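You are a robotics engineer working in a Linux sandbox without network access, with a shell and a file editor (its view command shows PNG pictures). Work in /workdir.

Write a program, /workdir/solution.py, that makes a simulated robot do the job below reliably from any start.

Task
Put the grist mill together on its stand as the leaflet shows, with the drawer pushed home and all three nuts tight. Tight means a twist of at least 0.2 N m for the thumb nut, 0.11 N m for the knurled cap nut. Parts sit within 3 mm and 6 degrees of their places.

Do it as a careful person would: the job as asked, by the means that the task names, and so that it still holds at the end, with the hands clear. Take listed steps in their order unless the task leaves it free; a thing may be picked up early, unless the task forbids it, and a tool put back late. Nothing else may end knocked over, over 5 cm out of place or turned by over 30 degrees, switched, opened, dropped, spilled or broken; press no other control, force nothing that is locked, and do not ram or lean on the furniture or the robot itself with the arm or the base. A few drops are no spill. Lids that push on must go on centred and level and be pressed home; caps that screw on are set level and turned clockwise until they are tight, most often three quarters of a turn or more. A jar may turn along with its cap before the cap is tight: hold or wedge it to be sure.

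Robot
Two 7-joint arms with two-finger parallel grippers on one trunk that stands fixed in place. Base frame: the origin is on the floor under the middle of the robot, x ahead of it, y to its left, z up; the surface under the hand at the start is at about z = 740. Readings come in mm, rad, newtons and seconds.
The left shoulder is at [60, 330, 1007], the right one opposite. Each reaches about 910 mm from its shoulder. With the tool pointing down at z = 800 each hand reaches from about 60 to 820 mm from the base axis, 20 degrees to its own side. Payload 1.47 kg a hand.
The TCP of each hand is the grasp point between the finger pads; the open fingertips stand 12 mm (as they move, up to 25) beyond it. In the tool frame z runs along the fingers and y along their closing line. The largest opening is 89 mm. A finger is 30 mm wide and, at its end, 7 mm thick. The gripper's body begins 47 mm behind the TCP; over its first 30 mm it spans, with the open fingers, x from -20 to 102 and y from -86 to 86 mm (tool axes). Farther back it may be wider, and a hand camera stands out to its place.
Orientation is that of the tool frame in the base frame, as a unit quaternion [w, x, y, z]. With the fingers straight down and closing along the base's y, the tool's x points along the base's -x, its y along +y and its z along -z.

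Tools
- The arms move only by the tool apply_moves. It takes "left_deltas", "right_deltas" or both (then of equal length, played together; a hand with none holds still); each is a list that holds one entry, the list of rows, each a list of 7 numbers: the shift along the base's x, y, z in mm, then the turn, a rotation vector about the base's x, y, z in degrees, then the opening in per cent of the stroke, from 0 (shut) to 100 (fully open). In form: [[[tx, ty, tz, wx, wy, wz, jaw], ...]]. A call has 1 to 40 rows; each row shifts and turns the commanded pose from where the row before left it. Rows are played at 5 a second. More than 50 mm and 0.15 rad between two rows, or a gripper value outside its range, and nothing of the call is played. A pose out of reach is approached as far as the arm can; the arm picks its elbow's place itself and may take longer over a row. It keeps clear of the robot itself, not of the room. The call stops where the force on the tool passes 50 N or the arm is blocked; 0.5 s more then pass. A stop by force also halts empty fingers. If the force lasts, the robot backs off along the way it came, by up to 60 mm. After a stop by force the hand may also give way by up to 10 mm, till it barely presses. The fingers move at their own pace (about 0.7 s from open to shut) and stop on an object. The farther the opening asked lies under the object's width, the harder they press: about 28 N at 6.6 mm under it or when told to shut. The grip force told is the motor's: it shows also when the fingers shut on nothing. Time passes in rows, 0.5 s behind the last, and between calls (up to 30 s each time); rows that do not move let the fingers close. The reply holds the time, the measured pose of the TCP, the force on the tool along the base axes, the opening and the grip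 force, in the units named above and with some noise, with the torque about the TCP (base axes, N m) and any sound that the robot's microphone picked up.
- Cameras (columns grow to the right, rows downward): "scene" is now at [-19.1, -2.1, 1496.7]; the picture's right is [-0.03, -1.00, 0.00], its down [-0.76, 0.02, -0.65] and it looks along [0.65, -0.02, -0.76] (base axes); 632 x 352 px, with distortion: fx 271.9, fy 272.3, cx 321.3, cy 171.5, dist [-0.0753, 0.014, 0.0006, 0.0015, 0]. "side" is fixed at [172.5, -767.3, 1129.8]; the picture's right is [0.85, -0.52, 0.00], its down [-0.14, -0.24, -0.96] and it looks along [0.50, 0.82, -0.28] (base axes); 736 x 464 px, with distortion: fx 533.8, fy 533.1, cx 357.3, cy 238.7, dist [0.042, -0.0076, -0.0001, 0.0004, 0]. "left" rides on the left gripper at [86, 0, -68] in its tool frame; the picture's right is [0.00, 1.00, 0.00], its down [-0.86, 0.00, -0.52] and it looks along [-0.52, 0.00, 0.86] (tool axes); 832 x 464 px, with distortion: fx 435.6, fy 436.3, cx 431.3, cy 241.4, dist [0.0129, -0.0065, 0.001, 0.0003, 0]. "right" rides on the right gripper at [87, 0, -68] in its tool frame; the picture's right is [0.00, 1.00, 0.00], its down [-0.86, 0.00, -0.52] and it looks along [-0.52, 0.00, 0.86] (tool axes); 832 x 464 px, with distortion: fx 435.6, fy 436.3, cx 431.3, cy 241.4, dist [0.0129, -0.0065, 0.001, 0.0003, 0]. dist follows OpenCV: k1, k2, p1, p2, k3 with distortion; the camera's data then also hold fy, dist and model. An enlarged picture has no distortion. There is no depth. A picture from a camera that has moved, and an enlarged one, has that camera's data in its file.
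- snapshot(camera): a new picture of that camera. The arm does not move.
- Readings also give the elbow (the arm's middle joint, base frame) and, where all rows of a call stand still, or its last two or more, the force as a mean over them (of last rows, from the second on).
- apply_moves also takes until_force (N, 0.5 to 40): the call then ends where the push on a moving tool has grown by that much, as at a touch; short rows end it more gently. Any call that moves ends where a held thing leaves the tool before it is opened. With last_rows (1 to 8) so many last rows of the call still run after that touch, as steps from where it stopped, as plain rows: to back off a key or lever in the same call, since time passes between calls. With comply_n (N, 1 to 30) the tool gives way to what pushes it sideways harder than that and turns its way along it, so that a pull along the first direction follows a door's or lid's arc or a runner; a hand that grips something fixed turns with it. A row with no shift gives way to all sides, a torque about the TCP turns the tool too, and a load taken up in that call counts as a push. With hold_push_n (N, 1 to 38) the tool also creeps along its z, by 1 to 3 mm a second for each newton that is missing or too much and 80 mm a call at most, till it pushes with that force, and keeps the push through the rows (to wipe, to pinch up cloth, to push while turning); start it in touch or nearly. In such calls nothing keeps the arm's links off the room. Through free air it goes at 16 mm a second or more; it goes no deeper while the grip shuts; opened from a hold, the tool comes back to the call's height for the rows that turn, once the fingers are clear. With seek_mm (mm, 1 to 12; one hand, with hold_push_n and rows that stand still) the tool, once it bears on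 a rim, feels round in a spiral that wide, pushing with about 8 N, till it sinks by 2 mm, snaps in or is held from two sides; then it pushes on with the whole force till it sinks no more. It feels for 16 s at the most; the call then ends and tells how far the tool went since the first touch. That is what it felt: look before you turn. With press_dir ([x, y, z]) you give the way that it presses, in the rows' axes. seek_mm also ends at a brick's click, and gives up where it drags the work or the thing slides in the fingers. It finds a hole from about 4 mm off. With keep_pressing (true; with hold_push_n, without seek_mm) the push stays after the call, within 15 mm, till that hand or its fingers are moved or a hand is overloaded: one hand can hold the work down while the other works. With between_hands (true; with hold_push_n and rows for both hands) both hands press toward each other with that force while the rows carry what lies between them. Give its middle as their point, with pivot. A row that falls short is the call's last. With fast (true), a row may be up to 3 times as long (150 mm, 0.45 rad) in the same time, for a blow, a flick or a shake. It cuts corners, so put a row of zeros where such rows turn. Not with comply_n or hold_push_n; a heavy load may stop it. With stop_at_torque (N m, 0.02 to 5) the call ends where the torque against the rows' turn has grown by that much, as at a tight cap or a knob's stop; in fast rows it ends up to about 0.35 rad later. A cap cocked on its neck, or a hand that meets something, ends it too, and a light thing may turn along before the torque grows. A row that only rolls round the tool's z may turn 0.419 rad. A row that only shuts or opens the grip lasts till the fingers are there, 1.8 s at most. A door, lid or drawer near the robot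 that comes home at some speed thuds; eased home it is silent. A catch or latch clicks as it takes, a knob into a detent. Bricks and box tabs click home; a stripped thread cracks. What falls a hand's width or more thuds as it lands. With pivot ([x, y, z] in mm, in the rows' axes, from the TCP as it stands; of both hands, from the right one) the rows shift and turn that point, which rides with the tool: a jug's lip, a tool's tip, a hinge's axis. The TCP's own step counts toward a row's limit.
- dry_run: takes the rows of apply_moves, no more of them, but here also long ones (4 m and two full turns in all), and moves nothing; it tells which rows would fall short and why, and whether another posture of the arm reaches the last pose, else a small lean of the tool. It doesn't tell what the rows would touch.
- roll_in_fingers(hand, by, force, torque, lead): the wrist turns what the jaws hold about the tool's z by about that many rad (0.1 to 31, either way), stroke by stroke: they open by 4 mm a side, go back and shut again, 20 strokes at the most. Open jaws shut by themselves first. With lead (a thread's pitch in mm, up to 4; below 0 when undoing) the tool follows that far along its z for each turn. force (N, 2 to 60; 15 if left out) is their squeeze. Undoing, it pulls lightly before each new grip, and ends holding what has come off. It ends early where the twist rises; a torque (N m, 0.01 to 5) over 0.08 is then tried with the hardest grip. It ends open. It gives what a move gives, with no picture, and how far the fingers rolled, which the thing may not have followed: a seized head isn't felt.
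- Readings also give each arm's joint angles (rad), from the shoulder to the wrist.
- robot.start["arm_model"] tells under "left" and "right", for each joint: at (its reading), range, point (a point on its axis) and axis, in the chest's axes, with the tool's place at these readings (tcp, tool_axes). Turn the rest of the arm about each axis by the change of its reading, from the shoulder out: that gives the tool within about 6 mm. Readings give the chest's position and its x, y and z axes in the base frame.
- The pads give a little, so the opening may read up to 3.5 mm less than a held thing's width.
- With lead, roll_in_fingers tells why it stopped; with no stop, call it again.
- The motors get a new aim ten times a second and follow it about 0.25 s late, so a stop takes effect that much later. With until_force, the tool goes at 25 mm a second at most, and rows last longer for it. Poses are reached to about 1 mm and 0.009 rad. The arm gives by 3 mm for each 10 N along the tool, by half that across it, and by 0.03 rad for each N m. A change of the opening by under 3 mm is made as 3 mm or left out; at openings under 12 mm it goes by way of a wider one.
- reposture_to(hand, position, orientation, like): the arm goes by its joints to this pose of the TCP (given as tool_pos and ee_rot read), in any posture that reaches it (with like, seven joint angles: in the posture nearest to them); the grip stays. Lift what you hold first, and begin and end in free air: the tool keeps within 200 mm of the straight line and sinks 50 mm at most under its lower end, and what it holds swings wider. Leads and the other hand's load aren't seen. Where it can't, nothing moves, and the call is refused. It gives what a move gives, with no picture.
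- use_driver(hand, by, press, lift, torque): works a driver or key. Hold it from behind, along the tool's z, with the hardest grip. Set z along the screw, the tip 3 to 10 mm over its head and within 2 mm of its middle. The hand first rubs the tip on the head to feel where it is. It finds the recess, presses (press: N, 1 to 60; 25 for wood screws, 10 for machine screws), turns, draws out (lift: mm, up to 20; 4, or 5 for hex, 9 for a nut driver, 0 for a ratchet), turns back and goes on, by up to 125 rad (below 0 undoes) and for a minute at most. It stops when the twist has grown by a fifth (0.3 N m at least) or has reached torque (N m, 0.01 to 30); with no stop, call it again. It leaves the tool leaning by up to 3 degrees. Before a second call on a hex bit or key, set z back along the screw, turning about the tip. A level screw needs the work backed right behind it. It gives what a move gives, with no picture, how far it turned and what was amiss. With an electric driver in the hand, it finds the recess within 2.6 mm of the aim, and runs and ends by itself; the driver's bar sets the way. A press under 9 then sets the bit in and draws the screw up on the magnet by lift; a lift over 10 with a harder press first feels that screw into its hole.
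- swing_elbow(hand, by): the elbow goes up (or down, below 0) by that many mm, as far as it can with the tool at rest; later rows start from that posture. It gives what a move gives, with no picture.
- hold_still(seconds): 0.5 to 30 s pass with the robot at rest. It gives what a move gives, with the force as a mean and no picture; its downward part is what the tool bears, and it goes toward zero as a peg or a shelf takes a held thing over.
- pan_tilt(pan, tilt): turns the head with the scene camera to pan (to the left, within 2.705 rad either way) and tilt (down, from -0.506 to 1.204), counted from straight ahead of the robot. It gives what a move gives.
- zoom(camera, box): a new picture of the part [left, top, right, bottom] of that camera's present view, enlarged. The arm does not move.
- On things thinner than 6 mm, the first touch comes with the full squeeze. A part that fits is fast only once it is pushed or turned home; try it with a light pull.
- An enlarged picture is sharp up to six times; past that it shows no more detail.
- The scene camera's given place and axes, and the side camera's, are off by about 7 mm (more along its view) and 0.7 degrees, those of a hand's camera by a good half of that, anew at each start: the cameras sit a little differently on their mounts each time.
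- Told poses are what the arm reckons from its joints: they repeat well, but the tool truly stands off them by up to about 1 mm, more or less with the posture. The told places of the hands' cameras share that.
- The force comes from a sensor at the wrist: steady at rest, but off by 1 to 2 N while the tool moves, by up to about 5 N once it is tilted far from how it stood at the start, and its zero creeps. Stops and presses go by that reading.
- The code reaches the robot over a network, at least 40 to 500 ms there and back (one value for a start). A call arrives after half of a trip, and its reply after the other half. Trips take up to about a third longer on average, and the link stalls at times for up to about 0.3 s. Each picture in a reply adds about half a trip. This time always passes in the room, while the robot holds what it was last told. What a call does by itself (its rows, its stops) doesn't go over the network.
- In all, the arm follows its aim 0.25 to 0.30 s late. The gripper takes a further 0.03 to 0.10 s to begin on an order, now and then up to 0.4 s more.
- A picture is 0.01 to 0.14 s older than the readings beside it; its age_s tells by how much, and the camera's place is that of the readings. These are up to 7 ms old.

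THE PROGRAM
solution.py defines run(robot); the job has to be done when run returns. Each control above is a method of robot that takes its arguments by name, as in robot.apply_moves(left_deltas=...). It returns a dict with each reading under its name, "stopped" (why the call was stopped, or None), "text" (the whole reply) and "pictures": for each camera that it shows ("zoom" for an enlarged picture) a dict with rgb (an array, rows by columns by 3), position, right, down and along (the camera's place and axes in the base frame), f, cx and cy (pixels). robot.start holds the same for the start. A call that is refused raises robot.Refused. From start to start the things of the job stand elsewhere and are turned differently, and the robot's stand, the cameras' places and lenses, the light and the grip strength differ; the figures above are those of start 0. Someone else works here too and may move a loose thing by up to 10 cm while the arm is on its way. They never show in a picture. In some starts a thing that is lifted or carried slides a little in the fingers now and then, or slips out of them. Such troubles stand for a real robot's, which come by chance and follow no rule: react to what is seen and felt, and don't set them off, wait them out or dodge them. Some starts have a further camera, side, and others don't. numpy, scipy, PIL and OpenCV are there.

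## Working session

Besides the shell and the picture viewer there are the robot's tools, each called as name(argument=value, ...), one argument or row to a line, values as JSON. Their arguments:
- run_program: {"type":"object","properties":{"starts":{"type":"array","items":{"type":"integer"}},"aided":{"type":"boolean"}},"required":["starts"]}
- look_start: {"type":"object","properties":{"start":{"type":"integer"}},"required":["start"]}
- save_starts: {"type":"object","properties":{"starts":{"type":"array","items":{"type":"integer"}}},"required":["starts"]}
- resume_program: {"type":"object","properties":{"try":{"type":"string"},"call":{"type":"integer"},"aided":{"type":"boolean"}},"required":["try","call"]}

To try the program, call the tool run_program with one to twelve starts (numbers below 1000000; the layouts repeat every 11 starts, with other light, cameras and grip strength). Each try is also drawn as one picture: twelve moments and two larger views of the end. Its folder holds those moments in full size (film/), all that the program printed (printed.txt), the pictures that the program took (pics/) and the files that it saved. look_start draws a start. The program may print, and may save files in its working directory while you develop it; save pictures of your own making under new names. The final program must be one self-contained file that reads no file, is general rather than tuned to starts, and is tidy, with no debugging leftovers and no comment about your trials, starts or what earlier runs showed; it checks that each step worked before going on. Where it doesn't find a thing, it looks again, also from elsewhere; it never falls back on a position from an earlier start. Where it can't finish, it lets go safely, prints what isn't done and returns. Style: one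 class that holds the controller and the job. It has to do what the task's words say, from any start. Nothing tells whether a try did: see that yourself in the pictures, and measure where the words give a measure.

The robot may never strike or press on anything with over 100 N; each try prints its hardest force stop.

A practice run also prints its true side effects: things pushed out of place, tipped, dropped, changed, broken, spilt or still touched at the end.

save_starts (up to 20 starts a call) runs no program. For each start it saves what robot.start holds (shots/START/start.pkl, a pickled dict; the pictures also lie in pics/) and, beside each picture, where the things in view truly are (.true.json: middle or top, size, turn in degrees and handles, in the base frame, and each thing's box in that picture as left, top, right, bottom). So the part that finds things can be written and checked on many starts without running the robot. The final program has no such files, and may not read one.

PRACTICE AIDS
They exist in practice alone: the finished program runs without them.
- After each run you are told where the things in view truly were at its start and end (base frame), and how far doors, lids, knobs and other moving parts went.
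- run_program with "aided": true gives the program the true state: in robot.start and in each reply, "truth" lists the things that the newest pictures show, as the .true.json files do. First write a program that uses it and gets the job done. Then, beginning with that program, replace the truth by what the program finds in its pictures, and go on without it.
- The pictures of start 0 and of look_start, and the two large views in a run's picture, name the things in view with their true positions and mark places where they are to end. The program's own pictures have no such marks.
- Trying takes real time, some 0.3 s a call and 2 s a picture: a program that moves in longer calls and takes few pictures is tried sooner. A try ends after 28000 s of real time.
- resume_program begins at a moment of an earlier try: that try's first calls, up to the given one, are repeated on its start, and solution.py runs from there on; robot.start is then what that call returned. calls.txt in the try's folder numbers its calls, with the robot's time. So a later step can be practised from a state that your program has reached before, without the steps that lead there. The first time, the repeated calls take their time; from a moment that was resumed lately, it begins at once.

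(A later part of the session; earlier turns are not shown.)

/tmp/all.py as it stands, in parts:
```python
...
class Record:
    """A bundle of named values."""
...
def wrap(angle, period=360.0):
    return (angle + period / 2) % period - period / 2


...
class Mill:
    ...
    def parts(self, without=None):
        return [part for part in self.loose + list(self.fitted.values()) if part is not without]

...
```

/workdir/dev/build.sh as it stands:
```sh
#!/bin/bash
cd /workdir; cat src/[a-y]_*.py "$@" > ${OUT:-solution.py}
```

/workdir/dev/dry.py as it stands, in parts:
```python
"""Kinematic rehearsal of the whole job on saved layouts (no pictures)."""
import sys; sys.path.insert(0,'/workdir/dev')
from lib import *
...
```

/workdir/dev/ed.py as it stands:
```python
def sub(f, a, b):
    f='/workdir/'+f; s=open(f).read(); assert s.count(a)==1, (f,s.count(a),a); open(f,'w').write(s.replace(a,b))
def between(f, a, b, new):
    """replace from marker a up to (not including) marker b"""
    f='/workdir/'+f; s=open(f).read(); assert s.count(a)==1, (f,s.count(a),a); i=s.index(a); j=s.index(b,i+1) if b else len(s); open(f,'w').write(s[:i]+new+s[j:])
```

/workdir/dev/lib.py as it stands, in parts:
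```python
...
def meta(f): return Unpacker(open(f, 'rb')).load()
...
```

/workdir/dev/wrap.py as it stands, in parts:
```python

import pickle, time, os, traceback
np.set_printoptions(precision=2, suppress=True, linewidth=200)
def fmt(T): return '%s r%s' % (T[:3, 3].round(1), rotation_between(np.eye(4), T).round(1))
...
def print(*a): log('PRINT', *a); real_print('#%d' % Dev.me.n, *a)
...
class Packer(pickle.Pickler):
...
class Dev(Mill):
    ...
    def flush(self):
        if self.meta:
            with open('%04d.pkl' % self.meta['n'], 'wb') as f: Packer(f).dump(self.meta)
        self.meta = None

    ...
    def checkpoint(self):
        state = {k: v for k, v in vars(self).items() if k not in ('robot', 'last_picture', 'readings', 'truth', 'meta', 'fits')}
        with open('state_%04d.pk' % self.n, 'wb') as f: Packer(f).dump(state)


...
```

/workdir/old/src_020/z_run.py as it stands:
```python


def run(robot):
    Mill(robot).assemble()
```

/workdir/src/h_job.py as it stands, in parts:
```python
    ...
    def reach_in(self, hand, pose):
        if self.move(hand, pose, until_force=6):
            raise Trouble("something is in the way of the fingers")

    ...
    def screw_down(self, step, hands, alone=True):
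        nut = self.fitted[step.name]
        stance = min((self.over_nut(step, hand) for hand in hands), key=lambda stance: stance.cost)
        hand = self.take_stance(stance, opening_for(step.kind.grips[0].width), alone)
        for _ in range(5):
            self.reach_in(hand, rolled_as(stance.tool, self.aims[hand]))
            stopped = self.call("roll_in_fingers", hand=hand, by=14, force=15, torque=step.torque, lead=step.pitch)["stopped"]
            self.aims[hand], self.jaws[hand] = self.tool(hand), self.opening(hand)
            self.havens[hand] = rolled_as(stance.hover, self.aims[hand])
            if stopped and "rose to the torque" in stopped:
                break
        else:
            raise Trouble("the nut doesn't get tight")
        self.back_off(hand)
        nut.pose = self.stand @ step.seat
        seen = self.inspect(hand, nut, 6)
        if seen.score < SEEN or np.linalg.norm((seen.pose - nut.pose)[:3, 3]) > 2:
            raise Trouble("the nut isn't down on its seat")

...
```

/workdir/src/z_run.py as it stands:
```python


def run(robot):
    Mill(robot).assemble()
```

run_program(
  starts=[45,46],
  aided=true,
)

```text
start 45: the program crashed; ended at 0 s after 0 calls; force stops 0; side effects: none; picture: runs/021_start45/film.png
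truly, at the start (base frame, mm): grits drawer middle [578.0, 399.0, 760.0], turned 11.0 degrees; sieve ring middle [506.0, -73.0, 745.0], turned -124.0 degrees; brass bush middle [902.0, -203.0, 748.0], turned 162.0 degrees; brass bush middle [801.0, -286.0, 748.0], turned 149.0 degrees; mill spindle middle [676.0, -393.0, 816.0], turned -101.0 degrees; cone burr middle [518.0, -249.0, 751.0], turned 173.0 degrees; feed worm middle [453.0, -265.0, 752.0], turned -10.0 degrees; burr housing middle [658.0, 115.0, 758.0], turned 20.0 degrees; ring burr middle [542.0, 239.0, 751.0], turned 0.0 degrees; enamel hopper middle [718.0, 413.0, 763.0], turned 7.0 degrees; spacer sleeve middle [697.0, -286.0, 790.0], turned -101.0 degrees; spacer sleeve middle [688.0, -335.0, 790.0], turned -101.0 degrees; bridge bar middle [631.0, -334.0, 760.0], turned -101.0 degrees; mill crank middle [359.0, 235.0, 759.0], turned 49.0 degrees; thumb nut middle [505.0, 73.0, 746.0], turned -86.0 degrees; knurled cap nut middle [702.0, -202.0, 747.0], turned 155.0 degrees
truly, at the end (base frame, mm): grits drawer middle [578.0, 399.0, 760.0], turned 11.0 degrees; sieve ring middle [506.0, -73.0, 745.0], turned -124.0 degrees; brass bush middle [902.0, -203.0, 748.0], turned 162.0 degrees; brass bush middle [801.0, -286.0, 748.0], turned 149.0 degrees; mill spindle middle [676.0, -393.0, 816.0], turned -101.0 degrees; cone burr middle [518.0, -249.0, 751.0], turned 173.0 degrees; feed worm middle [453.0, -265.0, 752.0], turned -10.0 degrees; burr housing middle [658.0, 115.0, 758.0], turned 20.0 degrees; ring burr middle [542.0, 239.0, 751.0], turned 0.0 degrees; enamel hopper middle [718.0, 413.0, 763.0], turned 7.0 degrees; spacer sleeve middle [697.0, -286.0, 790.0], turned -101.0 degrees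; spacer sleeve middle [688.0, -335.0, 790.0], turned -101.0 degrees; bridge bar middle [631.0, -334.0, 760.0], turned -101.0 degrees; mill crank middle [359.0, 235.0, 759.0], turned 49.0 degrees; thumb nut middle [505.0, 73.0, 746.0], turned -86.0 degrees; knurled cap nut middle [702.0, -202.0, 747.0], turned 155.0 degrees
Traceback (most recent call last):
  File "solution.py", line 1969, in run
    try: m.assemble()
         ~~~~~~~~~~^^
  File "solution.py", line 1839, in assemble
    self.persist(*pending[0])
    ~~~~~~~~~~~~^^^^^^^^^^^^^
  File "solution.py", line 1952, in persist
    self.checkpoint()
    ~~~~~~~~~~~~~~~^^
  File "solution.py", line 1957, in checkpoint
    with open('state_%04d.pk' % self.n, 'wb') as f: Packer(f).dump(state)
                                                    ~~~~~~~~~~~~~~^^^^^^^
_pickle.PicklingError: Can't pickle <class '<run_path>.Record'>: import of module '<run_path>' failed

start 46: the program crashed; ended at 0 s after 0 calls; force stops 0; side effects: none; picture: runs/021_start46/film.png
truly, at the start (base frame, mm): grits drawer middle [348.0, 314.0, 760.0], turned 117.0 degrees; sieve ring middle [686.0, 128.0, 745.0], turned 48.0 degrees; brass bush middle [689.0, -482.0, 748.0], turned 92.0 degrees; brass bush middle [839.0, -355.0, 748.0], turned -52.0 degrees; mill spindle middle [745.0, -333.0, 816.0], turned -92.0 degrees; cone burr middle [719.0, -118.0, 751.0], turned 91.0 degrees; feed worm middle [884.0, -402.0, 752.0], turned -14.0 degrees; burr housing middle [391.0, 71.0, 758.0], turned -79.0 degrees; ring burr middle [525.0, 176.0, 751.0], turned -40.0 degrees; enamel hopper middle [621.0, 379.0, 763.0], turned -137.0 degrees; spacer sleeve middle [749.0, -223.0, 790.0], turned -92.0 degrees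; spacer sleeve middle [747.0, -273.0, 790.0], turned -92.0 degrees; bridge bar middle [691.0, -282.0, 760.0], turned -92.0 degrees; mill crank middle [773.0, -32.0, 759.0], turned -42.0 degrees; thumb nut middle [615.0, -433.0, 746.0], turned 110.0 degrees; thumb nut middle [558.0, -276.0, 746.0], turned 113.0 degrees
truly, at the end (base frame, mm): grits drawer middle [348.0, 314.0, 760.0], turned 117.0 degrees; sieve ring middle [686.0, 128.0, 745.0], turned 48.0 degrees; brass bush middle [689.0, -482.0, 748.0], turned 92.0 degrees; brass bush middle [839.0, -355.0, 748.0], turned -52.0 degrees; mill spindle middle [745.0, -333.0, 816.0], turned -92.0 degrees; cone burr middle [719.0, -118.0, 751.0], turned 91.0 degrees; feed worm middle [884.0, -402.0, 752.0], turned -14.0 degrees; burr housing middle [391.0, 71.0, 758.0], turned -79.0 degrees; ring burr middle [525.0, 176.0, 751.0], turned -40.0 degrees; enamel hopper middle [621.0, 379.0, 763.0], turned -137.0 degrees; spacer sleeve middle [749.0, -223.0, 790.0], turned -92.0 degrees; spacer sleeve middle [747.0, -273.0, 790.0], turned -92.0 degrees; bridge bar middle [691.0, -282.0, 760.0], turned -92.0 degrees; mill crank middle [773.0, -32.0, 759.0], turned -42.0 degrees; thumb nut middle [615.0, -433.0, 746.0], turned 110.0 degrees; thumb nut middle [558.0, -276.0, 746.0], turned 113.0 degrees
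Traceback (most recent call last):
  File "solution.py", line 1969, in run
    try: m.assemble()
         ~~~~~~~~~~^^
  File "solution.py", line 1839, in assemble
    self.persist(*pending[0])
    ~~~~~~~~~~~~^^^^^^^^^^^^^
  File "solution.py", line 1952, in persist
    self.checkpoint()
    ~~~~~~~~~~~~~~~^^
  File "solution.py", line 1957, in checkpoint
    with open('state_%04d.pk' % self.n, 'wb') as f: Packer(f).dump(state)
                                                    ~~~~~~~~~~~~~~^^^^^^^
_pickle.PicklingError: Can't pickle <class '<run_path>.Record'>: import of module '<run_path>' failed
```

```bash
cd /workdir; python3 - <<'EOF'
import sys; sys.path.insert(0,'/workdir/dev')
from ed import *
sub('dev/wrap.py',"import pickle, time, os, traceback\n","import pickle, time, os, traceback, sys, types\nsys.modules['devmod'] = types.ModuleType('devmod'); sys.modules['devmod'].Record = Record; Record.__module__ = 'devmod'\n")
sub('dev/wrap.py',"with open('%04d.pkl' % self.meta['n'], 'wb') as f: Packer(f).dump(self.meta)","""slim = lambda p: p and Record(**{k: v for k, v in vars(p).items() if k != 'matches'})
            self.meta.update(loose=[slim(p) for p in self.meta['loose']], rack=slim(self.meta['rack']), fitted={n: slim(p) for n, p in self.meta['fitted'].items()})
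            with open('%04d.pkl' % self.meta['n'], 'wb') as f: Packer(f).dump(self.meta)""")
sub('dev/wrap.py',"        state = {k: v for k, v in vars(self).items()","        for p in self.parts() + [self.rack] * bool(self.rack): vars(p).pop('matches', None)\n        state = {k: v for k, v in vars(self).items()")
EOF
dev/build.sh dev/wrap.py
cat > dev/names.py <<'EOF'
"""Report names used but never defined in a file (a poor man's pyflakes)."""
import ast, sys, builtins
t=ast.parse(open(sys.argv[1]).read()); d=set(dir(builtins)); u={}; attrs=set(); defs=[]
for n in ast.walk(t):
    if isinstance(n,(ast.FunctionDef,ast.ClassDef)): d.add(n.name); defs.append(n.name)
    elif isinstance(n,ast.arg): d.add(n.arg)
    elif isinstance(n,ast.alias): d.add((n.asname or n.name).split('.')[0])
    elif isinstance(n,ast.ExceptHandler) and n.name: d.add(n.name)
    elif isinstance(n,ast.Attribute): attrs.add(n.attr)
    elif isinstance(n,ast.Name):
        if isinstance(n.ctx,ast.Load): u[n.id]=n.lineno
        else: d.add(n.id)
tops=[x.id for n in t.body if isinstance(n,ast.Assign) for g in n.targets for x in ast.walk(g) if isinstance(x,ast.Name)]
print('undefined',{k:v for k,v in u.items() if k not in d}); print('unused',[k for k in defs+tops if k not in u and k not in attrs and k not in('__init__','run')])
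EOF
OUT=/tmp/final.py dev/build.sh src/z_run.py; python3 dev/names.py /tmp/final.py
```

```text
undefined {}
unused []
```

run_program(
  starts=[45],
  aided=true,
)

```text
start 45: the program ran to its end; ended at 1478 s after 605 calls; force stops 0; side effects: none; picture: runs/022_start45/film.png
truly, at the start (base frame, mm): grits drawer middle [578.0, 399.0, 760.0], turned 11.0 degrees; sieve ring middle [506.0, -73.0, 745.0], turned -124.0 degrees; brass bush middle [902.0, -203.0, 748.0], turned 162.0 degrees; brass bush middle [801.0, -286.0, 748.0], turned 149.0 degrees; mill spindle middle [676.0, -393.0, 816.0], turned -101.0 degrees; cone burr middle [518.0, -249.0, 751.0], turned 173.0 degrees; feed worm middle [453.0, -265.0, 752.0], turned -10.0 degrees; burr housing middle [658.0, 115.0, 758.0], turned 20.0 degrees; ring burr middle [542.0, 239.0, 751.0], turned 0.0 degrees; enamel hopper middle [718.0, 413.0, 763.0], turned 7.0 degrees; spacer sleeve middle [697.0, -286.0, 790.0], turned -101.0 degrees; spacer sleeve middle [688.0, -335.0, 790.0], turned -101.0 degrees; bridge bar middle [631.0, -334.0, 760.0], turned -101.0 degrees; mill crank middle [359.0, 235.0, 759.0], turned 49.0 degrees; thumb nut middle [505.0, 73.0, 746.0], turned -86.0 degrees; knurled cap nut middle [702.0, -202.0, 747.0], turned 155.0 degrees
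truly, at the end (base frame, mm): grits drawer middle [615.0, -30.0, 766.0], turned -90.0 degrees; sieve ring middle [628.0, -31.0, 803.0], turned -63.0 degrees; brass bush middle [629.0, -30.0, 898.0], turned 75.0 degrees; brass bush middle [628.0, -30.0, 806.0], turned -132.0 degrees; mill spindle middle [629.0, -30.0, 867.0], turned 75.0 degrees; cone burr middle [629.0, -30.0, 829.0], turned 75.0 degrees; feed worm middle [629.0, -30.0, 852.0], turned -105.0 degrees; burr housing middle [628.0, -31.0, 816.0], turned 90.0 degrees; ring burr middle [628.0, -30.0, 832.0], turned -90.0 degrees; enamel hopper middle [628.0, -30.0, 857.0], turned -116.0 degrees; spacer sleeve middle [628.0, 36.0, 848.0], turned 70.0 degrees; spacer sleeve middle [628.0, -96.0, 848.0], turned 74.0 degrees; bridge bar middle [628.0, -30.0, 894.0], turned 90.0 degrees; mill crank middle [660.0, -48.0, 934.0], turned -30.0 degrees; thumb nut middle [628.0, 36.0, 904.0], turned -65.0 degrees; thumb nut middle [628.0, -96.0, 904.0], turned -159.0 degrees
#602 The mill is put together.
calls 602 cpu 61
```

View /workdir/runs/022_start45/film.png

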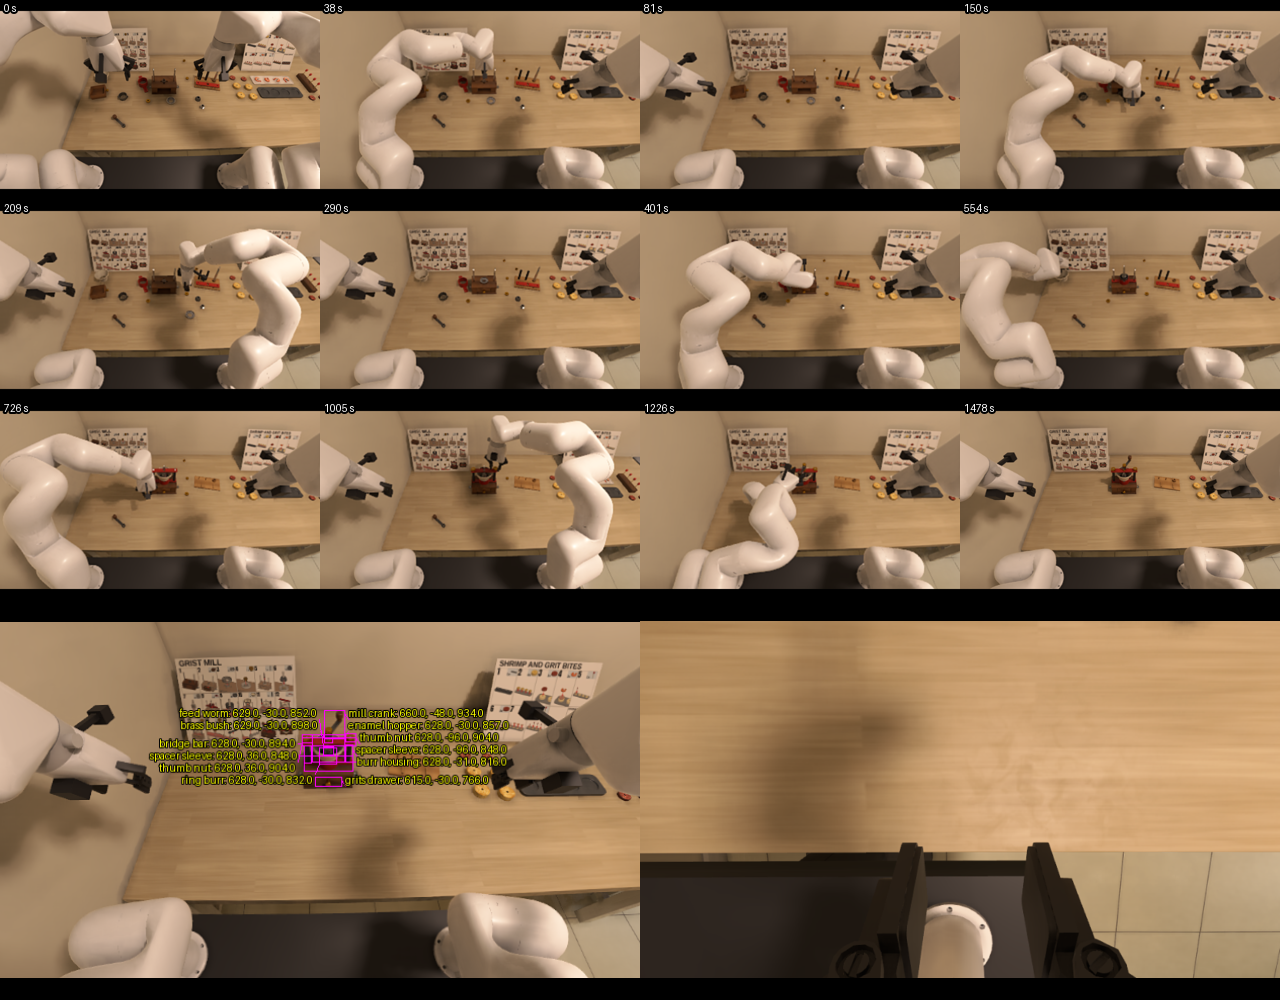

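```bash
cd /workdir; cp -r src old/src_022; grep -E '^==|seek|PRINT|REFUSED|roll' runs/022_start45/log.txt | cut -c1-150 | grep -v '^====' | head -60
```

```text
== find_stand () 0s cpu; stand [631.4 -28.8 798. ] r[ 0.  -0.   0.1]; missing ['drawer', 'sieve', 'bush', 'spindle', 'cone']; 
== calibrate () 3s cpu; stand [628.3 -30.1 798. ] r[ 0.  -0.  -0.3]; missing ['drawer', 'sieve', 'bush', 'spindle', 'cone']; 
== survey (0,) 20s cpu; stand [628.3 -30.1 798. ] r[ 0.  -0.  -0.3]; missing []; drawer [578.1 407.8 740. ] r[ -0.   -0.  101.4] 0.65, sieve [506.9 -7
== fetched sieve left lean 0 cost 1.5 width 56.0
== fetched nut right lean -10 cost 12.7 width 26.6
== fetched drawer left lean 0 cost 1.5 width 3.0
== fetched sieve left lean 0 cost 0.4 width 56.0
== fetched bush right lean 10 cost 3.6 width 21.9
REFUSED reposture_to it found no way there; nothing moved
REFUSED reposture_to it found no way there; nothing moved
== fetched spindle right lean 0 cost 0.0 width 12.0
== fetched cone left lean -48 cost 4.4 width 37.6
== fetched worm left lean -48 cost 4.4 width 27.8
== fetched housing left lean -55 cost 6.1 width 66.6
REFUSED reposture_to it found no way there; nothing moved
== fetched ring left lean -55 cost 5.0 width 56.9
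== fetched hopper left lean -37 cost 4.6 width 4.0
== fetched sleeve right lean -20 cost 2.1 width 16.0
== fetched sleeve right lean 0 cost 0.4 width 16.0
== fetched bar right lean 0 cost 0.4 width 28.0
#415 t699 apply r[0. 0. 0. 0. 0. 0.] hold_pu=8,seek_mm=3,press_d=[0, 0, -1] -> [627.7 -30.4 915.9] w28.0 F[0.2, 0.1, -1.8] j7 2.05 stopped in row 3 (r
== fetched nut left lean 0 cost 0.0 width 26.6
#448 t803 roll_ l by=14,force=15,torque=0.33,lead=1.25 -> [628.3  35.7 926.7] w38.8 F[0.0, -0.1, 0.0] j7 0.08 
     TEXT ['fingers rolled: 13.998', 'strokes: 6']
#450 t854 roll_ l by=14,force=15,torque=0.33,lead=1.25 -> [628.3  35.8 927.1] w38.8 F[-0.1, -0.2, 0.0] j7 -1.25 
     TEXT ['fingers rolled: 13.998', 'strokes: 6']
#452 t903 roll_ l by=14,force=15,torque=0.33,lead=1.25 -> [628.2  36.5 928.5] w39.2 F[-0.2, -0.4, 0.2] j7 -1.22 the twist at the wrist rose to the tor
     TEXT ['fingers rolled: 10.036', 'strokes: 6']
== fetched nut right lean 0 cost 0.0 width 26.6
#483 t1005 roll_ r by=14,force=15,torque=0.33,lead=1.25 -> [627.4 -95.8 927.5] w40.4 F[0.6, -0.1, -0.7] j7 0.81 
     TEXT ['fingers rolled: 13.998', 'strokes: 6']
#485 t1056 roll_ r by=14,force=15,torque=0.33,lead=1.25 -> [628.4 -96.3 925.6] w40.4 F[0.3, -0.4, -0.5] j7 2.16 
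     TEXT ['fingers rolled: 13.998', 'strokes: 6']
#487 t1104 roll_ r by=14,force=15,torque=0.33,lead=1.25 -> [628.2 -96.6 927.1] w40.0 F[0.1, -0.4, -0.9] j7 1.88 the twist at the wrist rose to the tor
     TEXT ['fingers rolled: 9.617', 'strokes: 5']
== fetched bush right lean -42 cost 4.0 width 21.9
== fetched crank left lean 0 cost 0.4 width 14.0
== fetched cap right lean 0 cost 0.4 width 22.0
#571 t1290 roll_ r by=14,force=15,torque=0.2,lead=1.0 -> [627.3 -29.8 954.2] w32.0 F[0.2, 0.0, -0.6] j7 0.40 
     TEXT ['fingers rolled: 13.998', 'strokes: 6']
#573 t1340 roll_ r by=14,force=15,torque=0.2,lead=1.0 -> [628.7 -31.3 954.3] w32.4 F[0.0, 0.2, -0.8] j7 1.76 
     TEXT ['fingers rolled: 13.998', 'strokes: 6']
#575 t1417 roll_ r by=14,force=15,torque=0.2,lead=1.0 -> [627.  -31.1 953.7] w32.0 F[0.0, 0.0, -0.5] j7 -1.43 it turns too hard, or the strokes slip, 
     TEXT ['fingers rolled: 11.938', 'strokes: 9']
#577 t1429 roll_ r by=14,force=15,torque=0.2,lead=1.0 -> [627.5 -30.8 955.4] w32.8 F[0.2, -0.1, -0.6] j7 -1.29 the twist at the wrist rose to the torq
     TEXT ['fingers rolled: 0.035', 'strokes: 2']
PRINT The mill is put together.
```

```bash
cd /workdir; python3 - <<'EOF'
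import sys; sys.path.insert(0,'/workdir/dev')
from ed import *
sub('src/h_job.py',"        for _ in range(5):\n            self.reach_in(hand, rolled_as","        for _ in range(7):\n            self.reach_in(hand, rolled_as")
EOF
dev/build.sh dev/wrap.py
```

```text
(no output)
```

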